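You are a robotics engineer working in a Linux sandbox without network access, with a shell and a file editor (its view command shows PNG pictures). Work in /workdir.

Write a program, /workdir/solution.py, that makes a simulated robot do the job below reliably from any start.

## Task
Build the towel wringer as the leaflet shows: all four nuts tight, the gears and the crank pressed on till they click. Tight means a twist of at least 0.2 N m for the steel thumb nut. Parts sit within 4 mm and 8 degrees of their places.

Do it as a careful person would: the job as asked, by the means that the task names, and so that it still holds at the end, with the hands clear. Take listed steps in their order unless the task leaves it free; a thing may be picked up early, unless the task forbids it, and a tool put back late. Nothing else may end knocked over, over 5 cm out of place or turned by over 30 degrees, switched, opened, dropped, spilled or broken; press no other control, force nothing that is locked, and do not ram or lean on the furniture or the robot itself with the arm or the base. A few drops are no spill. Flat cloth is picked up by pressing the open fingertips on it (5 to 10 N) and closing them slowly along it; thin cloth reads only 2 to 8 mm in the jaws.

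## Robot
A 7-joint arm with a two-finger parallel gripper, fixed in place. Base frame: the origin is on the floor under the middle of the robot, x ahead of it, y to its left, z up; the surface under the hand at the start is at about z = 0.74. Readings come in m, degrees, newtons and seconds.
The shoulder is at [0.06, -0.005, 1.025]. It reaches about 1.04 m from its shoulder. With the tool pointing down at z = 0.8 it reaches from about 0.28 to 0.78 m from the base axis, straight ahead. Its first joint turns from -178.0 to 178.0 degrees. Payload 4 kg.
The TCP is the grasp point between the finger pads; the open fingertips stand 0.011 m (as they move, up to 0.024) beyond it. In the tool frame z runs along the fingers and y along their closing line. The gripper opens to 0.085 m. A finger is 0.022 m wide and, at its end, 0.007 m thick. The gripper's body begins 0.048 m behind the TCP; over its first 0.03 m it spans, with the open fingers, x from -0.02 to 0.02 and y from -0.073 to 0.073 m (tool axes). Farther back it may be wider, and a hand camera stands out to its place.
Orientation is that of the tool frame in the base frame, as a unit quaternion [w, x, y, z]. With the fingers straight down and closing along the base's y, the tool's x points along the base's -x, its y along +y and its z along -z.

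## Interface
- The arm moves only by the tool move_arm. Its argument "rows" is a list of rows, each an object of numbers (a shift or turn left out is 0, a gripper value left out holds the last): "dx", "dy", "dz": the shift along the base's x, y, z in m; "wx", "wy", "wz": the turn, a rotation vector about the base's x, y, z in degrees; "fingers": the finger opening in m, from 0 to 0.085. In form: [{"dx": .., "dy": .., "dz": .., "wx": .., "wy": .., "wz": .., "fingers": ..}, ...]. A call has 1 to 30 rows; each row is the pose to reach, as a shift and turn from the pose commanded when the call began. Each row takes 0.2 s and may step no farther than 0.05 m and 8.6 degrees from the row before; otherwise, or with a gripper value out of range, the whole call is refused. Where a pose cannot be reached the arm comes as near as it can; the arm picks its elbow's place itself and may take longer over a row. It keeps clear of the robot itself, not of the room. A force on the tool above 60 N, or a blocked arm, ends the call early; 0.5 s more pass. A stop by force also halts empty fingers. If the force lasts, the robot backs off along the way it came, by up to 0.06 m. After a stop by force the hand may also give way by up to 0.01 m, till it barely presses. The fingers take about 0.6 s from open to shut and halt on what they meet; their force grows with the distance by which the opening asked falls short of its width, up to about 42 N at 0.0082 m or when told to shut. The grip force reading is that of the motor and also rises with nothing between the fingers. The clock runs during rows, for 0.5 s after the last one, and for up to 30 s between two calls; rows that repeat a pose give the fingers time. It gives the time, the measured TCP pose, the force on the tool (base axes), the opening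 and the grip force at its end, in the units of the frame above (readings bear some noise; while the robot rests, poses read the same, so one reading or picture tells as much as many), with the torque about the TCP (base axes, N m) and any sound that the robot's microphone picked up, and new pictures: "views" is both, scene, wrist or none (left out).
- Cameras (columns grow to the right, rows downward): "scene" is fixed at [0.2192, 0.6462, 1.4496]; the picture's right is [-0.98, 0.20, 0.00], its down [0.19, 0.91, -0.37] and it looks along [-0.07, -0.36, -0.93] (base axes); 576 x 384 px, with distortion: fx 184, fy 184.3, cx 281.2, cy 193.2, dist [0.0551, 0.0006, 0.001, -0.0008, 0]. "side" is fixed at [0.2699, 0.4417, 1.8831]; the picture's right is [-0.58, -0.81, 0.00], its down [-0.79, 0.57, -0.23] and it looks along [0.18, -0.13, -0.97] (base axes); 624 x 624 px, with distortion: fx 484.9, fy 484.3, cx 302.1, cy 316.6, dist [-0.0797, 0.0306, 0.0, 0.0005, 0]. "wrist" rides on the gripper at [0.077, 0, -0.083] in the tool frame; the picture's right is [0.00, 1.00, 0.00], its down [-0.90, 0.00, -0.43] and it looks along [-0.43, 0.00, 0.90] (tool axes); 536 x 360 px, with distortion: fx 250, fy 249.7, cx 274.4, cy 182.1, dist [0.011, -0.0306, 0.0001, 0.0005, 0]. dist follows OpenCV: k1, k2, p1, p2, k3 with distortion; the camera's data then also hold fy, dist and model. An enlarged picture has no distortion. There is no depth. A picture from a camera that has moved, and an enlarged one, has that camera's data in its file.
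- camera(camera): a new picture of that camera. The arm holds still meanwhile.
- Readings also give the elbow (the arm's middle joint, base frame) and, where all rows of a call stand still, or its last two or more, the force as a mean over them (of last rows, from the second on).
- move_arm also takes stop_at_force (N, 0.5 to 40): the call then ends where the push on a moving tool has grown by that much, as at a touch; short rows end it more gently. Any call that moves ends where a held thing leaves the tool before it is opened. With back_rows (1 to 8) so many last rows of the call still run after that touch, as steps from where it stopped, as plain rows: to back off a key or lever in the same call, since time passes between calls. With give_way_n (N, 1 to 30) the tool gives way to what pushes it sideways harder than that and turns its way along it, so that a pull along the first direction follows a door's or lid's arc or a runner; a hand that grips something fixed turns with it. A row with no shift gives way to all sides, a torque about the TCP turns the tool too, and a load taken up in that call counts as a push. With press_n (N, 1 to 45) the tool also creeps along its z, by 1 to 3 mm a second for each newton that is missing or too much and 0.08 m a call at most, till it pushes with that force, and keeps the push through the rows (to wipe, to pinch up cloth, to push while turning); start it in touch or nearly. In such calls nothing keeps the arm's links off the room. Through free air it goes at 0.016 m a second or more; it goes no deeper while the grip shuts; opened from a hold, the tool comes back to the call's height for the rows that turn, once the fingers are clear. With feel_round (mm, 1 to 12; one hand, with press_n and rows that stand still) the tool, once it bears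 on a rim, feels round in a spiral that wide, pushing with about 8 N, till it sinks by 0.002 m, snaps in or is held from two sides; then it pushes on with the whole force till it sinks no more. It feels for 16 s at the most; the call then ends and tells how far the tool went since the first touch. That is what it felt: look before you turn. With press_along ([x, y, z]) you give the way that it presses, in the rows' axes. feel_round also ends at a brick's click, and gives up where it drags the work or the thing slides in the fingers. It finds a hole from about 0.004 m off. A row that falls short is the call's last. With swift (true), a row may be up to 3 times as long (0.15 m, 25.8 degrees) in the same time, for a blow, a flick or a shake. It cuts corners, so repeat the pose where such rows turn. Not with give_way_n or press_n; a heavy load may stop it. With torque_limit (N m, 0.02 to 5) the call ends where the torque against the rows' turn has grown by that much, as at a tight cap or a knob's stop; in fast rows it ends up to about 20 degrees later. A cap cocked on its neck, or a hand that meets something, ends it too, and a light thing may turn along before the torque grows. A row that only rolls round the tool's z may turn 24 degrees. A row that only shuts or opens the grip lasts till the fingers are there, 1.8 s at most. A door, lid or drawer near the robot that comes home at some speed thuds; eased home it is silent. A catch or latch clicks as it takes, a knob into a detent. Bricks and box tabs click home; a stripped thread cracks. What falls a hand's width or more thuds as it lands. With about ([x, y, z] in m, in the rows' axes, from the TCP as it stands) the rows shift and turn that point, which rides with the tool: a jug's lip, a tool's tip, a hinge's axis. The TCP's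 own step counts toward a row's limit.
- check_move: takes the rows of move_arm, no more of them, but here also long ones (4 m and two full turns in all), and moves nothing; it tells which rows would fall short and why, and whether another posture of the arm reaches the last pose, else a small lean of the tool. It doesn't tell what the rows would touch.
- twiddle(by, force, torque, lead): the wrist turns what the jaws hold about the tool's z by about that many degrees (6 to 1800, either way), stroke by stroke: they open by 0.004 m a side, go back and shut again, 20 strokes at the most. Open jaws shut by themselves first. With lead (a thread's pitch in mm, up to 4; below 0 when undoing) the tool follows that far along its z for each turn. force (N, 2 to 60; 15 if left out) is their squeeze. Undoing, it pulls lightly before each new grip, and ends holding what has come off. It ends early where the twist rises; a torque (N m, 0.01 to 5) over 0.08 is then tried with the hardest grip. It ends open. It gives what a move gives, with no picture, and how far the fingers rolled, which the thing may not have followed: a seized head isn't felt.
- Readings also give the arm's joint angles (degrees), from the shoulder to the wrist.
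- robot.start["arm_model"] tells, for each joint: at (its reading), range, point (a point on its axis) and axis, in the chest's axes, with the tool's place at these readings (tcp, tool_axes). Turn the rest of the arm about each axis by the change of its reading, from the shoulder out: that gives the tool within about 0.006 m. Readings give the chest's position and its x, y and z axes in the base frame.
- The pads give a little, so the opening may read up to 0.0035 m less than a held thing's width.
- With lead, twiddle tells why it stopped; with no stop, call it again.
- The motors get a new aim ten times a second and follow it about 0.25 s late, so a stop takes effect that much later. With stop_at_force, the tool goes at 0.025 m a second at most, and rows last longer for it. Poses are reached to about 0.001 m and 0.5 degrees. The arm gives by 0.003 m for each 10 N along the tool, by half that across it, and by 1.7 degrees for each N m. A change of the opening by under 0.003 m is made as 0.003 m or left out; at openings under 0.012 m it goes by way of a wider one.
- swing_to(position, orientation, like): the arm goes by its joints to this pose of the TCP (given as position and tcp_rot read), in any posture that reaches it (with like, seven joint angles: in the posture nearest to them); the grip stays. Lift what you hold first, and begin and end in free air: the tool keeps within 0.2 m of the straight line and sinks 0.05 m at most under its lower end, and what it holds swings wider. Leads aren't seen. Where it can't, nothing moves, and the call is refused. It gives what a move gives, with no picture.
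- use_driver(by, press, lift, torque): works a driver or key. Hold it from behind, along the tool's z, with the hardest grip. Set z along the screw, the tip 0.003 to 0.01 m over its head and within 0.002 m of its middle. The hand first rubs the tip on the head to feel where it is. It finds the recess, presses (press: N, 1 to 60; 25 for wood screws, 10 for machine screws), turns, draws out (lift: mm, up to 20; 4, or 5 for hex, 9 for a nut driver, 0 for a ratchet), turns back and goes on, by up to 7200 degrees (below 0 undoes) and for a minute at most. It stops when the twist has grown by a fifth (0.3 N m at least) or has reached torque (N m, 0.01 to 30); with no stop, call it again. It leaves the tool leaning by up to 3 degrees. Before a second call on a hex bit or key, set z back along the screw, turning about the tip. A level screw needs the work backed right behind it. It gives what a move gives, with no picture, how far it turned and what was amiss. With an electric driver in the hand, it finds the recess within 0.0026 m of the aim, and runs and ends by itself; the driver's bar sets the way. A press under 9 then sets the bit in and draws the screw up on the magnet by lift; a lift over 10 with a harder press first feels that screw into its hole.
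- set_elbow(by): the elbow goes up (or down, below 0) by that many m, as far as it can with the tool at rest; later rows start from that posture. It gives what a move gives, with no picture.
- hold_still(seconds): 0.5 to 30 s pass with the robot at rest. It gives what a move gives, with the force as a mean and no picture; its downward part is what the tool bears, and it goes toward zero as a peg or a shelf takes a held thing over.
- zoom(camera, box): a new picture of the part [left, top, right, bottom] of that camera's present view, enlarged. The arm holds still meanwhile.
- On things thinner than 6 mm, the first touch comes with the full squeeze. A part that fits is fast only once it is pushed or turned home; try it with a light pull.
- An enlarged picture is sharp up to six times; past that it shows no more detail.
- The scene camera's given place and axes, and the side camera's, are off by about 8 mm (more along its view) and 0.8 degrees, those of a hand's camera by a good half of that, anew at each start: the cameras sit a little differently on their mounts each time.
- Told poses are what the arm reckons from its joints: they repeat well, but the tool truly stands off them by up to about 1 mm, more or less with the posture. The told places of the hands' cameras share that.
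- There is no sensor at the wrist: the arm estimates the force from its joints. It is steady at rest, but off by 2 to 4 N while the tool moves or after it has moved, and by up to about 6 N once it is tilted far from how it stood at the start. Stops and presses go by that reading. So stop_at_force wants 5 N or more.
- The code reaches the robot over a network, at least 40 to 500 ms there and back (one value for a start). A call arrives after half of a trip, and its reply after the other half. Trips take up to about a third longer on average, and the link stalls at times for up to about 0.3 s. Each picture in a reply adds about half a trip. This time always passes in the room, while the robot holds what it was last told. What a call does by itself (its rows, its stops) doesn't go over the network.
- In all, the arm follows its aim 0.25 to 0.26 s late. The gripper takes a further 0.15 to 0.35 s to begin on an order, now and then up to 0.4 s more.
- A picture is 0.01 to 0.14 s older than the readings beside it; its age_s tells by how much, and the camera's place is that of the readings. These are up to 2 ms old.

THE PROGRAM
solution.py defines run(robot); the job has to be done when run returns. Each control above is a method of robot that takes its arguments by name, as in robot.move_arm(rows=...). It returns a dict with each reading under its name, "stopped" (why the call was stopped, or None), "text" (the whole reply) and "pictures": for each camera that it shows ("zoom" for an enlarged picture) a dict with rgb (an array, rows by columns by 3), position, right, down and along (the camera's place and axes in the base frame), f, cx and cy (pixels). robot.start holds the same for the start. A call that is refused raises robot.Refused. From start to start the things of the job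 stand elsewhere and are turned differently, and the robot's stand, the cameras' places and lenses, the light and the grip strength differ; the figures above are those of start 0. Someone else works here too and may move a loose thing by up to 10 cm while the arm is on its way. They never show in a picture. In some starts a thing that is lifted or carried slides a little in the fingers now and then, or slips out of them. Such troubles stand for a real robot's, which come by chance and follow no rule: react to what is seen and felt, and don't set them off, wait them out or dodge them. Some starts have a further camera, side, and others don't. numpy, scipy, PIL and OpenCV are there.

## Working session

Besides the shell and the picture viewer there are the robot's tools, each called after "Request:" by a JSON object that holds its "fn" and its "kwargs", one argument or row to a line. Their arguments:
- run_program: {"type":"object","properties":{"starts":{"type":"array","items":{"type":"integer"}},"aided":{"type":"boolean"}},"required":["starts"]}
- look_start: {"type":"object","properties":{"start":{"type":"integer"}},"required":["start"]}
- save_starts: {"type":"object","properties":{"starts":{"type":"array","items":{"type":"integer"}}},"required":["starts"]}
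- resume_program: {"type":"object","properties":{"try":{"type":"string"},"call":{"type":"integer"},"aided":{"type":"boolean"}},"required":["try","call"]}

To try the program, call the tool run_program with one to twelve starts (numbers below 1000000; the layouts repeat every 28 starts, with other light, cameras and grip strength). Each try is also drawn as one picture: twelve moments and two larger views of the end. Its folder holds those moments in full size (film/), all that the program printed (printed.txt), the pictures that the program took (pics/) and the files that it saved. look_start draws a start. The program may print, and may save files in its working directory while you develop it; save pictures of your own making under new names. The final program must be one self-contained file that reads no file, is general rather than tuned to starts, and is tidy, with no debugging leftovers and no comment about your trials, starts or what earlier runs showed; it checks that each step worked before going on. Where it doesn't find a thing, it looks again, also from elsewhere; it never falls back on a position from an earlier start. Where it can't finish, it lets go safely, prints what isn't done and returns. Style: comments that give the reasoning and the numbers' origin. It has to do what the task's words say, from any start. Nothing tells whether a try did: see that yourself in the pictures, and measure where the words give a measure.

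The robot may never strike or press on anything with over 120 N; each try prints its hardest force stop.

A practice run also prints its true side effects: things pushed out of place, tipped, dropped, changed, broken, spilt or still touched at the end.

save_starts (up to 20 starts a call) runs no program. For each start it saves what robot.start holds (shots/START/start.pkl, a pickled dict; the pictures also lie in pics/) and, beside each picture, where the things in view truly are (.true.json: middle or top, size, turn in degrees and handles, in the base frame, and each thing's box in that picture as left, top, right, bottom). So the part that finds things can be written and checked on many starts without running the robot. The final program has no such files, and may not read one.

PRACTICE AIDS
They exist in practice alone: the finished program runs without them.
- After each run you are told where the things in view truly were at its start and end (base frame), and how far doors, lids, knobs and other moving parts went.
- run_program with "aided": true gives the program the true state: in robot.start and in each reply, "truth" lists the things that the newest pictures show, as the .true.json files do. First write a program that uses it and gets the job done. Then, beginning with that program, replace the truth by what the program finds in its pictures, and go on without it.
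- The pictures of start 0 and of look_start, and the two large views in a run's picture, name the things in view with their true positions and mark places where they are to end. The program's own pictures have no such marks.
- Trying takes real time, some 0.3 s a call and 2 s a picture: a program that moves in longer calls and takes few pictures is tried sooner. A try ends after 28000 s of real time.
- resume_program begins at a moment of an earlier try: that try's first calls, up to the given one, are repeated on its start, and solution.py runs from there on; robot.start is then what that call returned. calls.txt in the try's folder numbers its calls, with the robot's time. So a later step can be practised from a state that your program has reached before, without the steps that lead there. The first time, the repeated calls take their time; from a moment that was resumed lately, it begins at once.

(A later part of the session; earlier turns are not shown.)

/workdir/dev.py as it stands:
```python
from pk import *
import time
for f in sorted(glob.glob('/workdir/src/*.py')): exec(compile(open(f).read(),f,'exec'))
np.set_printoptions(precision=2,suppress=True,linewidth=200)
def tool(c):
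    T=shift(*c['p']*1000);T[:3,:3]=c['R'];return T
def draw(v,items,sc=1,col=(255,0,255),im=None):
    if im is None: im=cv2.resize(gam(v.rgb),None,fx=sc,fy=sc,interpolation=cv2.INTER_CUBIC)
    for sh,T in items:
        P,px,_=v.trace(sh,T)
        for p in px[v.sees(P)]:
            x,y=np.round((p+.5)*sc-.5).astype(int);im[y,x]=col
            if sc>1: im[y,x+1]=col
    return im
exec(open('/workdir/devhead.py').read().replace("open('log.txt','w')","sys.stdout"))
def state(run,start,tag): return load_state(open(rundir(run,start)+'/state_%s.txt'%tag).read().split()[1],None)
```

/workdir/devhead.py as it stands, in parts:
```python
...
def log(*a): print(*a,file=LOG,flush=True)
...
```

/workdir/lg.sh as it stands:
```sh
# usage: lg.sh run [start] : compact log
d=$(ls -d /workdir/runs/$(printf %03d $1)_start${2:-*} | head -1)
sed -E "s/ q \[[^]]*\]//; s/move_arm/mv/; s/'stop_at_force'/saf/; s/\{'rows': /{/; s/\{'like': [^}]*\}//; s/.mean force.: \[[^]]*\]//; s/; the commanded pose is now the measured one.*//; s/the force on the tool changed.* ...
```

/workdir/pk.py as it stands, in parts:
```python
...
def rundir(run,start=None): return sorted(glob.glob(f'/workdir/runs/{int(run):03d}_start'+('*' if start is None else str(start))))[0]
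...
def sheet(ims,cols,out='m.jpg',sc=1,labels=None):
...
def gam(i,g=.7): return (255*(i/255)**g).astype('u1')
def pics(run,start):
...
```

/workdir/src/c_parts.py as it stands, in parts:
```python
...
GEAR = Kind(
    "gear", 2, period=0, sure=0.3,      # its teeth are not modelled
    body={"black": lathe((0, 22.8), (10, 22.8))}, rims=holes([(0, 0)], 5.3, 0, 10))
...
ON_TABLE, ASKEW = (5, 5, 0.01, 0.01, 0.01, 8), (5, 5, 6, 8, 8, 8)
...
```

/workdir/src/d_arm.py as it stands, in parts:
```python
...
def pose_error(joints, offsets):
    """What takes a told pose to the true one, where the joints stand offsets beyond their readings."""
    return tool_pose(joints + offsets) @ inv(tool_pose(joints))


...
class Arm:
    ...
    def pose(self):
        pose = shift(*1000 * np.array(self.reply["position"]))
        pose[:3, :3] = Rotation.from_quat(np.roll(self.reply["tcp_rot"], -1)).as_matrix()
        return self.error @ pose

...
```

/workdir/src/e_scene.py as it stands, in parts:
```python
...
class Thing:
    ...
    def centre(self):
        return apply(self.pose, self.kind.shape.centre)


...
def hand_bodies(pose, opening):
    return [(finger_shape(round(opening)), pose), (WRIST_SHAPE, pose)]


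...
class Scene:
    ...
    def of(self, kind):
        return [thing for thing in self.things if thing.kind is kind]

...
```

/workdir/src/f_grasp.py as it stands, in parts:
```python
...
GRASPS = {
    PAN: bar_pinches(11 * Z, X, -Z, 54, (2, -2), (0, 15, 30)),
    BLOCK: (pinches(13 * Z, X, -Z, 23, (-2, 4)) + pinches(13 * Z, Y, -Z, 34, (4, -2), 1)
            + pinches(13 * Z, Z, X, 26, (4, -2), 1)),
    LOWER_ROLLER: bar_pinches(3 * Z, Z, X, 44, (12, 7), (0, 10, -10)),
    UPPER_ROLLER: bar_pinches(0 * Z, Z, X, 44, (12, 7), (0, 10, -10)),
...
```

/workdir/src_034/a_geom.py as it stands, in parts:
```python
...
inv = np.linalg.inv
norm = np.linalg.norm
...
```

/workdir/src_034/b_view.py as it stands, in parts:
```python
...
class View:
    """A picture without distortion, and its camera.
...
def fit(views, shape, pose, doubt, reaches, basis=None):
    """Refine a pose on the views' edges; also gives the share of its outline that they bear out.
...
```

```bash
cd /workdir && W=150 sh lg.sh 42 87 | sed -n '736,743p'; W=150 sh lg.sh 42 103 | sed -n '192,282p' | grep -v 'zoom\|camera\|^feel\|mv {1}' | cut -c1-125 | sed -n '1,12p;26,80p'; cat > t.py <<'E'
from pk import *
L=open(rundir(42,103)+'/log.txt').read().split('\n')
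ids=[int(l.split()[-1]) for l in L[170:282] if ' pic ' in l]
print(ids)
P=pics(42,103)
ids=ids[:2]+[60]+ids[-6::2]
sheet([gam(P[i]['rgb']) for i in ids],3,sc=.7,labels=ids)
E
python t.py
```

```text
 #443 mv {5, saf: 20} t 946.9 [ 268.9 -529.4 782.2] F [0.7, -2.7, 0.4] w 17.5 38.3 
feel [0. 0. 8.] left -0.1
 #444 mv {3, saf: 15} t 948.9 [ 268.6 -529.8 812.9] F [-1.5, -1.3, 0.1] w 17.5 37.9 
 #445 zoom pic 152
hold [-0.4 -0.2 0. ] [ 0.1 -0.7 0. ] 0.60 [-0.4 -0.1 3.8] [ 0.1 -15.2 0. ] 0.59 
route 1 280.0
 #446 mv {12} t 952.5 [ 269.3 -529.3 1019.9] F [-1.6, -2.2, 0.2] w 17.5 37.6 
 #447 swing_to t 954.7 [ 449.9 -358.2 1023.2] F [2.2, 2.3, 2.4] w 0.0 30.8 the held thing left the tool
route 1 159.99999999999977
 #108 mv {3} t 276.8 [408.6 151. 900.3] F [-0.7, -1.2, -0.4] w 55.6 33.1 
 #109 swing_to t 290.2 [349.1 142.6 899.6] F [0.4, -0.8, 0.1] w 55.6 34.3 
 #110 mv {8, saf: 15} t 295.3 [349.2 141.8 798.8] F [0.7, -1.0, 0.8] w 55.6 34.3 
 #111 mv {3, saf: 15} t 297.1 [348.9 142.5 778.4] F [0.2, -1.1, 1.1] w 55.6 33.4 
 #112 mv {8, saf: 7} t 299.5 [348.9 142.7 772. ] F [0.6, -1.1, 0.8] w 55.3 33.7 stopped in row 8: touch
 #113 mv {6, saf: 7} t 301.6 [349.4 143.4 770.2] F [0.2, -0.6, 0.4] w 55.3 34.3 stopped in row 6: touch
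 #114 mv {4, saf: 7} t 303.2 [349.6 143.7 769.9] F [0.0, -0.1, 4.7] w 55.3 33.4 
 #116 mv {4, saf: 15} t 307.4 [349. 143.3 808.8] F [0.4, -0.9, 0.6] w 64.0 0.1 
close_up drip pan [350.28 165.68 740.13] [-0.57 0.05 0. ] [-0. -0. -0.13] 0.39 0.99
take drip pan 2.3 [350.28 165.68 750.63] [23.74 0. 28.21] [ 0.34 0. -0.94] 14.0 0
 #119 mv {3, saf: 15} t 311.9 [350.3 161.4 820. ] F [-0.1, -1.0, 0.7] w 67.9 0.0 
TROUBLE a move through free air ended early (stopped in row 11: touch
route 1 159.9999999999999
 #134 mv {4} t 353.8 [413.2 153.5 899.1] F [-1.4, -1.8, -0.5] w 55.3 34.1 
 #135 swing_to t 367.2 [348.8 141.8 900.5] F [0.2, -0.6, 0.6] w 55.3 33.9 
 #136 mv {8, saf: 15} t 372.3 [348.6 141.9 796.9] F [0.0, -0.5, 0.8] w 55.3 33.6 
 #137 mv {3, saf: 15} t 374.1 [348.6 142.1 777.9] F [-1.1, -0.7, 3.8] w 55.3 34.0 
 #138 mv {8, saf: 7} t 376.5 [349.7 144.5 769.8] F [-0.5, 1.4, 8.6] w 54.9 33.3 
 #140 mv {4, saf: 15} t 381.4 [349.3 142.7 806.2] F [1.0, -1.1, -0.4] w 63.3 0.1 
close_up drip pan [351.38 170.57 740.13] [1.1 4.89 0. ] [-0. -0. 0.49] 0.43 0.99
take drip pan 2.3 [351.38 170.57 750.63] [23.74 0. 28.21] [ 0.34 0. -0.94] 14.0 0
 #143 mv {3, saf: 15} t 386.2 [351.1 166.6 819.5] F [0.5, -2.8, 0.1] w 67.9 0.1 
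close_up drip pan [351.45 172.38 740.13] [0.06 1.81 0. ] [ 0. -0. -0.33] 0.40 0.99
 #145 mv {3, saf: 15} t 388.6 [350.8 160.6 800.4] F [0.0, -0.3, 1.8] w 67.9 0.1 
 #146 mv {10, saf: 7} t 391.4 [350.3 148.8 767.1] F [0.9, -0.7, 1.9] w 67.9 0.0 
close_up drip pan [352.57 173.31 740.13] [ 1.12 0.92 -0. ] [-0. -0. -0.49] 0.45 1.00
gripped drip pan 54.9 [-0.9 -0.54 -0.7 ]
 #149 mv {5, saf: 20} t 395.7 [350.3 149. 775.3] F [1.4, -1.8, -0.1] w 54.9 33.8 
 #150 mv {3, saf: 15} t 397.9 [349.9 149.5 805.5] F [-0.7, -1.2, -0.6] w 54.9 33.6 
hold [ 0.4 -0.6 -0.1] [0.2 0.3 0.2] 0.46 [ 0.1 -0.6 -0.4] [0.4 2. 0.4] 0.50 
route 1 280.0000000000001
 #153 mv {12} t 404.4 [ 350.1 149.4 1019.5] F [0.7, -0.6, -0.3] w 54.9 33.1 
 #154 swing_to t 416.9 [ 493.7 161.5 1019.7] F [-0.8, -2.1, 0.3] w 54.9 33.6 
 #155 mv {15, saf: 15} t 426.1 [494.4 161.9 812.5] F [-0.7, -1.5, 0.0] w 54.9 33.1 
 #156 mv {3, saf: 15} t 427.9 [494. 161.4 794.4] F [-2.0, -0.7, 1.0] w 54.9 33.6 
hold [ 0.3 -0.5 -0.1] [0.3 0. 0. ] 0.44 [ 0.1 -0.3 -0. ] [ 0.4 -2.1 0.2] 0.43 
frame [-0.28 0.26] [0.03] 0.60 201
 #159 mv {2, saf: 15} t 431.7 [493.3 162.1 787.6] F [-0.8, -0.8, 0.8] w 54.9 33.5 
hold [-0.3 -0.4 0.1] [ 0.4 -0.2 0. ] 0.44 [ 0.1 -0.3 0. ] [ 0.4 -2.1 0.1] 0.44 
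frame [0.14 0.06] [0.05] 0.52 205
 #162 mv {2, saf: 15} t 435.4 [494.4 163.1 785.6] F [-1.7, -0.7, 0.4] w 54.9 33.5 
 #163 mv {2, saf: 7} t 436.6 [494.8 162.7 784.5] F [-0.9, -0.2, 3.7] w 54.9 33.5 
 #164 mv {8, saf: 7} t 438.8 [494.4 162.1 782.3] F [-1.3, -1.1, -0.3] w 54.9 34.0 stopped in row 7: touch
slid to 2.7 of -1.5
 #165 mv {3, 'press_n': 8, 'feel_round': 3, 'press_along': [-0.0, -0.0, -1.0]} t 456.4 [494.5 161.2 778.5] F [-0.9, 2.0, 8.5]
FELT to -1.0
slid to -1.0 of -1.5
[59, 60, 61, 62, 63, 64, 65, 66, 67, 68, 69, 70, 71, 72, 73, 74, 75]
```

```bash
cd /workdir && for f in runs/0[234]*/log.txt; do awk -v f=$f '/^take /{n=$2} /SLID/{if(n=="spring"){gsub(/ +/," "); print substr(f,6,12), $0}}' $f; done | cut -c1-120; echo; for f in runs/04[2]*/log.txt runs/034*/log.txt; do awk -v f=$f '/^take /{n=$2} /SLID/{if(n!="spring"){gsub(/ +/," "); print substr(f,6,12), n, $0}}' $f; done | cut -c1-120; W=140 sh lg.sh 42 110 | sed -n '505,572p' | grep -v '^ #.*\(zoom\|camera\|saf: 15\)' | cut -c1-125
```

```text
030_start6/l hold [0.6 0. 0.2] [-0. -0.2 0. ] 0.54 [-0. -0.1 0.4] [ 0.7 -3.7 -0. ] 0.66 SLID
031_start30/ hold [ 0.3 -0.1 0.1] [ 0. 0.2 -0. ] 0.53 [-0.1 0. 2. ] [ -0. -11. -0.] 0.61 SLID
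031_start45/ hold [ 0.1 -0.1 0. ] [-0. -0.3 0. ] 0.49 [-0.1 -0.1 1.6] [ 0.1 -11.2 0. ] 0.65 SLID
032_start60/ hold [ 0.6 0. -0.2] [ 0. -0.2 0.2] 0.45 [-1.2 0.1 4.6] [ -0. -25.6 -0. ] 0.66 SLID
042_start87/ hold [ 0.4 0. -0.1] [0. 0.1 0.1] 0.50 [-1.1 -0. -0. ] [ 0. -18. -0.] 0.71 SLID

042_start100 feed hold [-0. -1. 0.] [ 0.8 0.1 -0.5] 0.33 [0.1 0.1 9.8] [ 0.1 -0.1 0.1] 0.83 SLID
042_start104 gear hold [ 0.5 -0.1 0.3] [ 0. 0.2 -0. ] 0.35 [ 0.3 -0.1 0. ] [ 0. 5.1 -0. ] 0.47 SLID
042_start104 gear hold [ 0.1 -0. 0. ] [ 0. 0.3 -0. ] 0.37 [-0.4 -0.1 0.3] [-0.1 5.7 0. ] 0.50 SLID
042_start104 gear hold [-0.1 -0. 0.2] [-0. -0.3 -0. ] 0.42 [ 0.1 -0. 2.2] [ 0. -4.2 -0. ] 0.56 SLID
042_start105 gear hold [ 0. -0.1 0. ] [ 0.1 0.1 -0. ] 0.40 [ 0. -0.1 0. ] [-0. 5.4 0. ] 0.50 SLID
042_start107 gear hold [-0.1 -0.2 0.1] [-0. 0.1 -0. ] 0.43 [ 1.1 -0.1 2.2] [ 0. 2. -0.] 0.54 SLID
042_start107 gear hold [ 0.3 -0.2 0.1] [-0. -0. 0.] 0.38 [ 0.2 -0.2 0. ] [ 0. 5.5 -0. ] 0.47 SLID
042_start110 upper hold [ 0.7 -0.9 0. ] [-0. 0.2 -0.1] 0.38 [-0.2 -0. -0. ] [ 0. -4.9 -0. ] 0.62 SLID
042_start111 feed hold [-0.9 -0.5 0.5] [-0.2 -1.7 0.1] 0.70 [-0.8 -0. 4.8] [-0.1 0.6 -0.2] 0.82 SLID
042_start111 bridge hold [-0.2 -0.4 -0. ] [-0.5 1.6 -0.1] 0.62 [-0.2 -0.2 0.9] [ 0.1 3.6 -0.5] 0.84 SLID
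042_start99/ drip hold [ 0.5 0.2 -0.2] [-0.3 0.2 -0.2] 0.38 [-0.3 0.5 -0. ] [-0.3 -4.7 0.2] 0.55 SLID
042_start99/ gear hold [0.3 0. 0.1] [ 0. 0.2 -0. ] 0.41 [0.3 0.1 0. ] [-0. 5.2 0. ] 0.49 SLID
034_start85/ gear hold [-0. 0.4 -0. ] [ 0. 0. -0.] 0.41 [0. 0.4 0. ] [ 0. 5.1 -0. ] 0.50 SLID
034_start88/ feed hold [ 0.1 0.5 -0.1] [ 0.5 0.2 -0.4] 0.31 [ 0.5 -0.4 7.4] [ 0.1 -0.2 -0.5] 0.83 SLID
034_start88/ upper hold [ 0. -0.9 -0. ] [ 0.3 0.3 -0.3] 0.22 [ 0.3 -0.3 -0. ] [-0. 5.5 -0.2] 0.67 SLID
034_start89/ drip hold [ 0.5 -0.2 -0.2] [ 0.3 0.1 -0.1] 0.41 [ 0.5 -0.8 2.1] [0.4 0. 0.1] 0.49 SLID
034_start89/ feed hold [-0.3 0.2 0.2] [ 0.3 -1.2 -0.2] 0.62 [ 0.4 -0.5 4.4] [0.5 0.7 0.1] 0.83 SLID
034_start89/ thumb hold [ 2.1 -0.4 0. ] [-0. 0.6 -0. ] 0.62 [-0.9 -0.2 3.8] [ 0. -1. 0.] 0.72 SLID
034_start93/ gear hold [0.5 0.2 0.1] [-0. 0.2 0. ] 0.36 [0.4 0.2 0. ] [ 0. 5.8 -0. ] 0.47 SLID
034_start94/ bearing hold [ 0.6 -0. -0. ] [ 0.1 -0. -0.1] 0.64 [-0.3 0. 2.2] [0.1 0.3 0. ] 0.75 SLID
034_start95/ drip hold [-0.3 0. 0.1] [-0.1 0.2 -0.1] 0.38 [-0.3 -0.2 1.5] [-0.3 4.5 -0. ] 0.51 SLID
034_start95/ bridge hold [0.4 0.3 0. ] [-0.1 -0. -0. ] 0.41 [ 0. -0.2 -0.3] [-0. 4.1 -0.1] 0.79 SLID
034_start95/ thumb hold [ 0. 0.1 -0. ] [-0. -0.1 0. ] 0.38 [-0.3 -0. -0. ] [-0. 10.4 0. ] 0.47 SLID
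034_start95/ crank hold [ 0.2 -0.5 0.9] [ 0.5 -0.2 -0.2] 0.55 [ 0. -0.6 0.4] [ 0.7 -2.6 -0.3] 0.66 SLID
034_start96/ gear hold [ 0.3 -0.1 1.2] [-0. -0. 0.] 0.40 [ 0.5 -0.3 1.6] [ 0. -5.4 0. ] 0.49 SLID
034_start96/ crank hold [0.2 0.1 0.8] [-0. -0.1 -0. ] 0.41 [0.1 0.5 0.3] [-0.6 -4.3 0.1] 0.65 SLID
 #297 swing_to t 661.1 [ 503.2 91.5 1020.5] F [1.7, -1.4, -5.8] w 43.9 38.0 
hold [ 0.1 0.3 -0. ] [0. 0. 0.] 0.57 [-0.6 -0.3 -0. ] [-0. 3.5 -0. ] 0.48 
frame [-0.12 0.5 ] [-0.02] 0.61 271
hold [-0.1 0.3 -0. ] [0. 0.4 0.1] 0.61 [-0.3 -0.2 -0. ] [-0. 4.8 -0.2] 0.43 
frame [-0.15 -0.06] [-0.01] 0.62 268
 #306 mv {11, saf: 7} t 675.8 [502.2 92.8 912.2] F [-1.4, -1.9, -3.9] w 43.9 37.5 
feel [-0. -0. -9.31] left 0.2
 #307 mv {10, saf: 7} t 677.3 [501.9 93. 907.1] F [-0.1, -0.3, -5.1] w 43.7 37.8 stopped in row 4: touch
 #308 mv {12, saf: 7} t 678.9 [502. 92.7 903.9] F [0.4, -0.1, -3.6] w 43.7 37.3 stopped in row 5: touch
 #309 mv {11, saf: 7} t 681.2 [502.1 92.4 895.7] F [3.2, 1.0, -2.1] w 43.9 37.0 stopped in row 8: touch
 #310 mv {7, saf: 7} t 682.4 [502.1 92.4 895.7] F [2.5, 1.3, -1.6] w 43.9 38.1 stopped in row 3: touch
feel [ -0. -0. -26.51] left 10.3
slid to 13.5 of -1.5
 #311 mv {3, 'press_n': 8, 'feel_round': 3, 'press_along': [-0.0, -0.0, -1.0]} t 693.4 [501.6 92.5 888.9] F [2.4, -0.8, -3.9]
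FELT to 6.7
 #312 mv {3, saf: 7} t 694.7 [501.9 92.3 888.3] F [0.9, -1.6, 0.9] w 43.9 37.5 
feel [-0. -0. -3.21] left 2.6
slid to 6.1 of -1.5
 #313 mv {3, 'press_n': 8, 'feel_round': 3, 'press_along': [-0.0, -0.0, -1.0]} t 704.0 [502. 92.3 886.6] F [-0.4, 1.8, -3.3] 
FELT to 4.4
 #314 mv {2, saf: 7} t 705.1 [502. 92.3 886.6] F [-0.9, 0.9, -3.5] w 43.9 37.6 
feel [-0. -0. -0.91] left 0.9
 #315 mv {7, saf: 7} t 706.6 [502.1 92.2 886.3] F [-1.6, 0.6, -3.2] w 43.9 37.9 stopped in row 4: touch
feel [-0. -0. -5.91] left 6.5
slid to 4.1 of -1.5
 #316 mv {3, 'press_n': 8, 'feel_round': 3, 'press_along': [-0.0, -0.0, -1.0]} t 718.6 [502. 93.3 881.1] F [2.3, -1.0, -3.0] 
FELT to -1.1
 #317 mv {18, saf: 20} t 722.9 [502.3 93.2 930. ] F [-0.7, -2.1, -4.3] w 43.9 37.5 
feel [ 0. 0. 49.07] left 0.2
hold [ 0.7 -0.9 0. ] [-0. 0.2 -0.1] 0.38 [-0.2 -0. -0. ] [ 0. -4.9 -0. ] 0.62 SLID
frame [-0.02 -0.11] [0.] 0.60 273
hold [-0.1 0.2 0. ] [-0. -0.2 0. ] 0.62 [0.3 0.4 2.4] [-0. -2.6 0.2] 0.46 
frame [ 0. -0.1] [-0.01] 0.60 279
 #325 mv {10, saf: 7} t 732.8 [501.8 91.6 911.9] F [-0.1, -2.9, -5.5] w 43.9 37.6 
feel [-0. -0. -8.9] left -0.4
 #326 mv {10, saf: 7} t 734.4 [501.8 92.1 906.6] F [-0.4, -1.2, -5.0] w 43.9 37.2 stopped in row 5: touch
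 #327 mv {12, saf: 7} t 736.9 [502. 91.7 894. ] F [0.6, 1.0, -6.2] w 43.9 37.6 stopped in row 9: touch
 #328 mv {9, saf: 7} t 738.8 [502.6 91.5 893.3] F [-0.2, -0.2, -4.3] w 43.9 37.3 stopped in row 6: touch
feel [ -0. -0. -26.2] left 7.2
slid to 11.1 of -1.5
 #329 mv {3, 'press_n': 8, 'feel_round': 3, 'press_along': [-0.0, -0.0, -1.0]} t 756.0 [502.2 91.9 888.6] F [-1.6, 10.7, 2.9]
FELT to 6.4
 #330 mv {2, saf: 7} t 757.0 [502.1 91.8 888.6] F [-2.9, 10.7, 8.6] w 43.9 37.2 
feel [-0. -0. -2.91] left 2.9
slid to 6.4 of -1.5
 #331 mv {3, 'press_n': 8, 'feel_round': 3, 'press_along': [-0.0, -0.0, -1.0]} t 772.7 [501.8 92.2 883.6] F [2.7, -0.8, -2.9]
FELT to 1.4
 #332 mv {4, saf: 7} t 774.1 [502. 92.2 883.3] F [1.3, -1.6, 1.2] w 43.9 37.8 
feel [-0. -0. -2.88] left 2.6
slid to 1.1 of -1.5
 #333 mv {1} t 776.0 [502. 92.2 883.2] F [1.8, -0.8, -1.5] w 52.0 0.1 {}
```

```bash
cd /workdir && for s in 104 107; do W=140 sh lg.sh 42 $s | awk '/checkpoint s15/{f=1} /checkpoint s17/{f=0} f' | grep '^take\|^hold\|^slid\|^FELT\|^gripped\|pic' | awk '/pic/{p=$NF;next} {print p, $0}' | cut -c1-120; done
```

```text
 take gear 2.8 [526.69 96.52 745.27] [ 0. 5.34 26.24] [ 0. -0.5 -0.87] 14.0 0
200 gripped gear 41.6 [-0.37 0.82 0.44]
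201 hold [ 0.5 -0.1 0.3] [ 0. 0.2 -0. ] 0.35 [ 0.3 -0.1 0. ] [ 0. 5.1 -0. ] 0.47 SLID
202 hold [-0.1 -0.1 0.1] [-0. -0.4 -0. ] 0.51 [ 1.2 -0.1 3.3] [ 0. -2.9 0. ] 0.56 
203 hold [-0.1 -0.2 0.2] [-0. -0.3 -0. ] 0.50 [ 1.2 -0.2 3.4] [ 0. -3.1 -0. ] 0.54 
203 slid to 30.4 of -1.5
203 FELT to 13.6
203 slid to -0.3 of -1.5
204 take gear 2.8 [463.74 166.46 745.27] [ 0. 5.34 26.24] [ 0. -0.5 -0.87] 14.0 0
206 gripped gear 40.9 [-0.47 -0.11 -0.12]
207 hold [ 0.1 -0. 0. ] [ 0. 0.3 -0. ] 0.37 [-0.4 -0.1 0.3] [-0.1 5.7 0. ] 0.50 SLID
208 hold [-0.1 -0. 0.2] [-0. -0.3 -0. ] 0.42 [ 0.1 -0. 2.2] [ 0. -4.2 -0. ] 0.56 SLID
209 hold [ 0.1 -0.1 -0.1] [0. 0.2 0. ] 0.55 [ 0.1 -0. 4. ] [-0. 21.1 -0.1] 0.46 
209 slid to 8.9 of -1.5
209 FELT to -1.1
209 slid to -1.1 of -1.5
 take gear 2.6 [500.96 -83.9 745.21] [ 0. 5.34 26.24] [ 0. -0.5 -0.87] 14.0 0
188 gripped gear 41.2 [-0.55 -0.04 0.33]
189 hold [ 0.2 -0.1 0.1] [ 0.1 0.2 -0. ] 0.40 [-0. 0.2 1.4] [ 0. 10.5 -0. ] 0.38 
190 hold [-0.1 -0.2 0.1] [-0. 0.1 -0. ] 0.43 [ 1.1 -0.1 2.2] [ 0. 2. -0.] 0.54 SLID
191 hold [-0. 0.3 0. ] [-0. 0.1 -0.1] 0.56 [0.3 0.1 5.3] [-0. 21.5 0. ] 0.49 
191 slid to 0.4 of -1.5
193 take gear 2.5 [396.7 -89.75 745.21] [ 0. 1.7 26.28] [ 0. -0.26 -0.97] 14.0 0
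195 gripped gear 42.5 [ 0.55 0. -0.46]
196 hold [ 0.3 -0.2 0.1] [-0. -0. 0.] 0.38 [ 0.2 -0.2 0. ] [ 0. 5.5 -0. ] 0.47 SLID
197 hold [ 0. 0.1 -0.1] [-0. -0.1 -0.1] 0.46 [0.2 0.1 1.1] [-0. -8.7 -0. ] 0.42 
198 hold [-0.1 0.3 0.2] [ 0. -0.3 0. ] 0.46 [0.8 0.3 2.9] [ -0. -10.9 -0. ] 0.46 
198 slid to 0.7 of -1.5
```

```bash
cd /workdir && cat > t.py <<'E'
exec(open('dev.py').read())
w=state(42,104,'s15');sc=w.scene
P=pics(42,104)
def vw(p):
    v=View(p,w.white,w.mount,pose_error(p['q'],w.arm.offsets));v.tool=pose_error(p['q'],w.arm.offsets)@tool(p);v.hand=hand_bodies(v.tool,p['width']*1e3)[:1];return v
g=min([g for g in GRASPS[GEAR] if (g.pose[2,0]>0)],key=lambda g:norm(g.pose[:3,3]-(0,5.34,26.24)));print(g.pose)
ims=[]
for i in (201,203,209):
    v=vw(P[i]);ims.append(draw(v,[(GEAR.shape,v.tool@inv(g.pose))],2)[130:590,306:766])
for i in (199,):
    v=vw(P[i]);t=min(sc.of(GEAR),key=lambda t:norm(t.centre[:2]-(526,96)));p,s=fit([v],GEAR.shape,t.pose,ON_TABLE,(3,2,1));ims.append(cv2.resize(draw(v,[(GEAR.shape,p)],2)[:,176:896],(460,460)))
sheet(ims,2)
E
python t.py
```

```text
[[ 0.   -1.    0.    0.  ]
 [-0.87  0.   -0.5   5.34]
 [ 0.5   0.   -0.87 26.24]
 [ 0.    0.    0.    1.  ]]
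```

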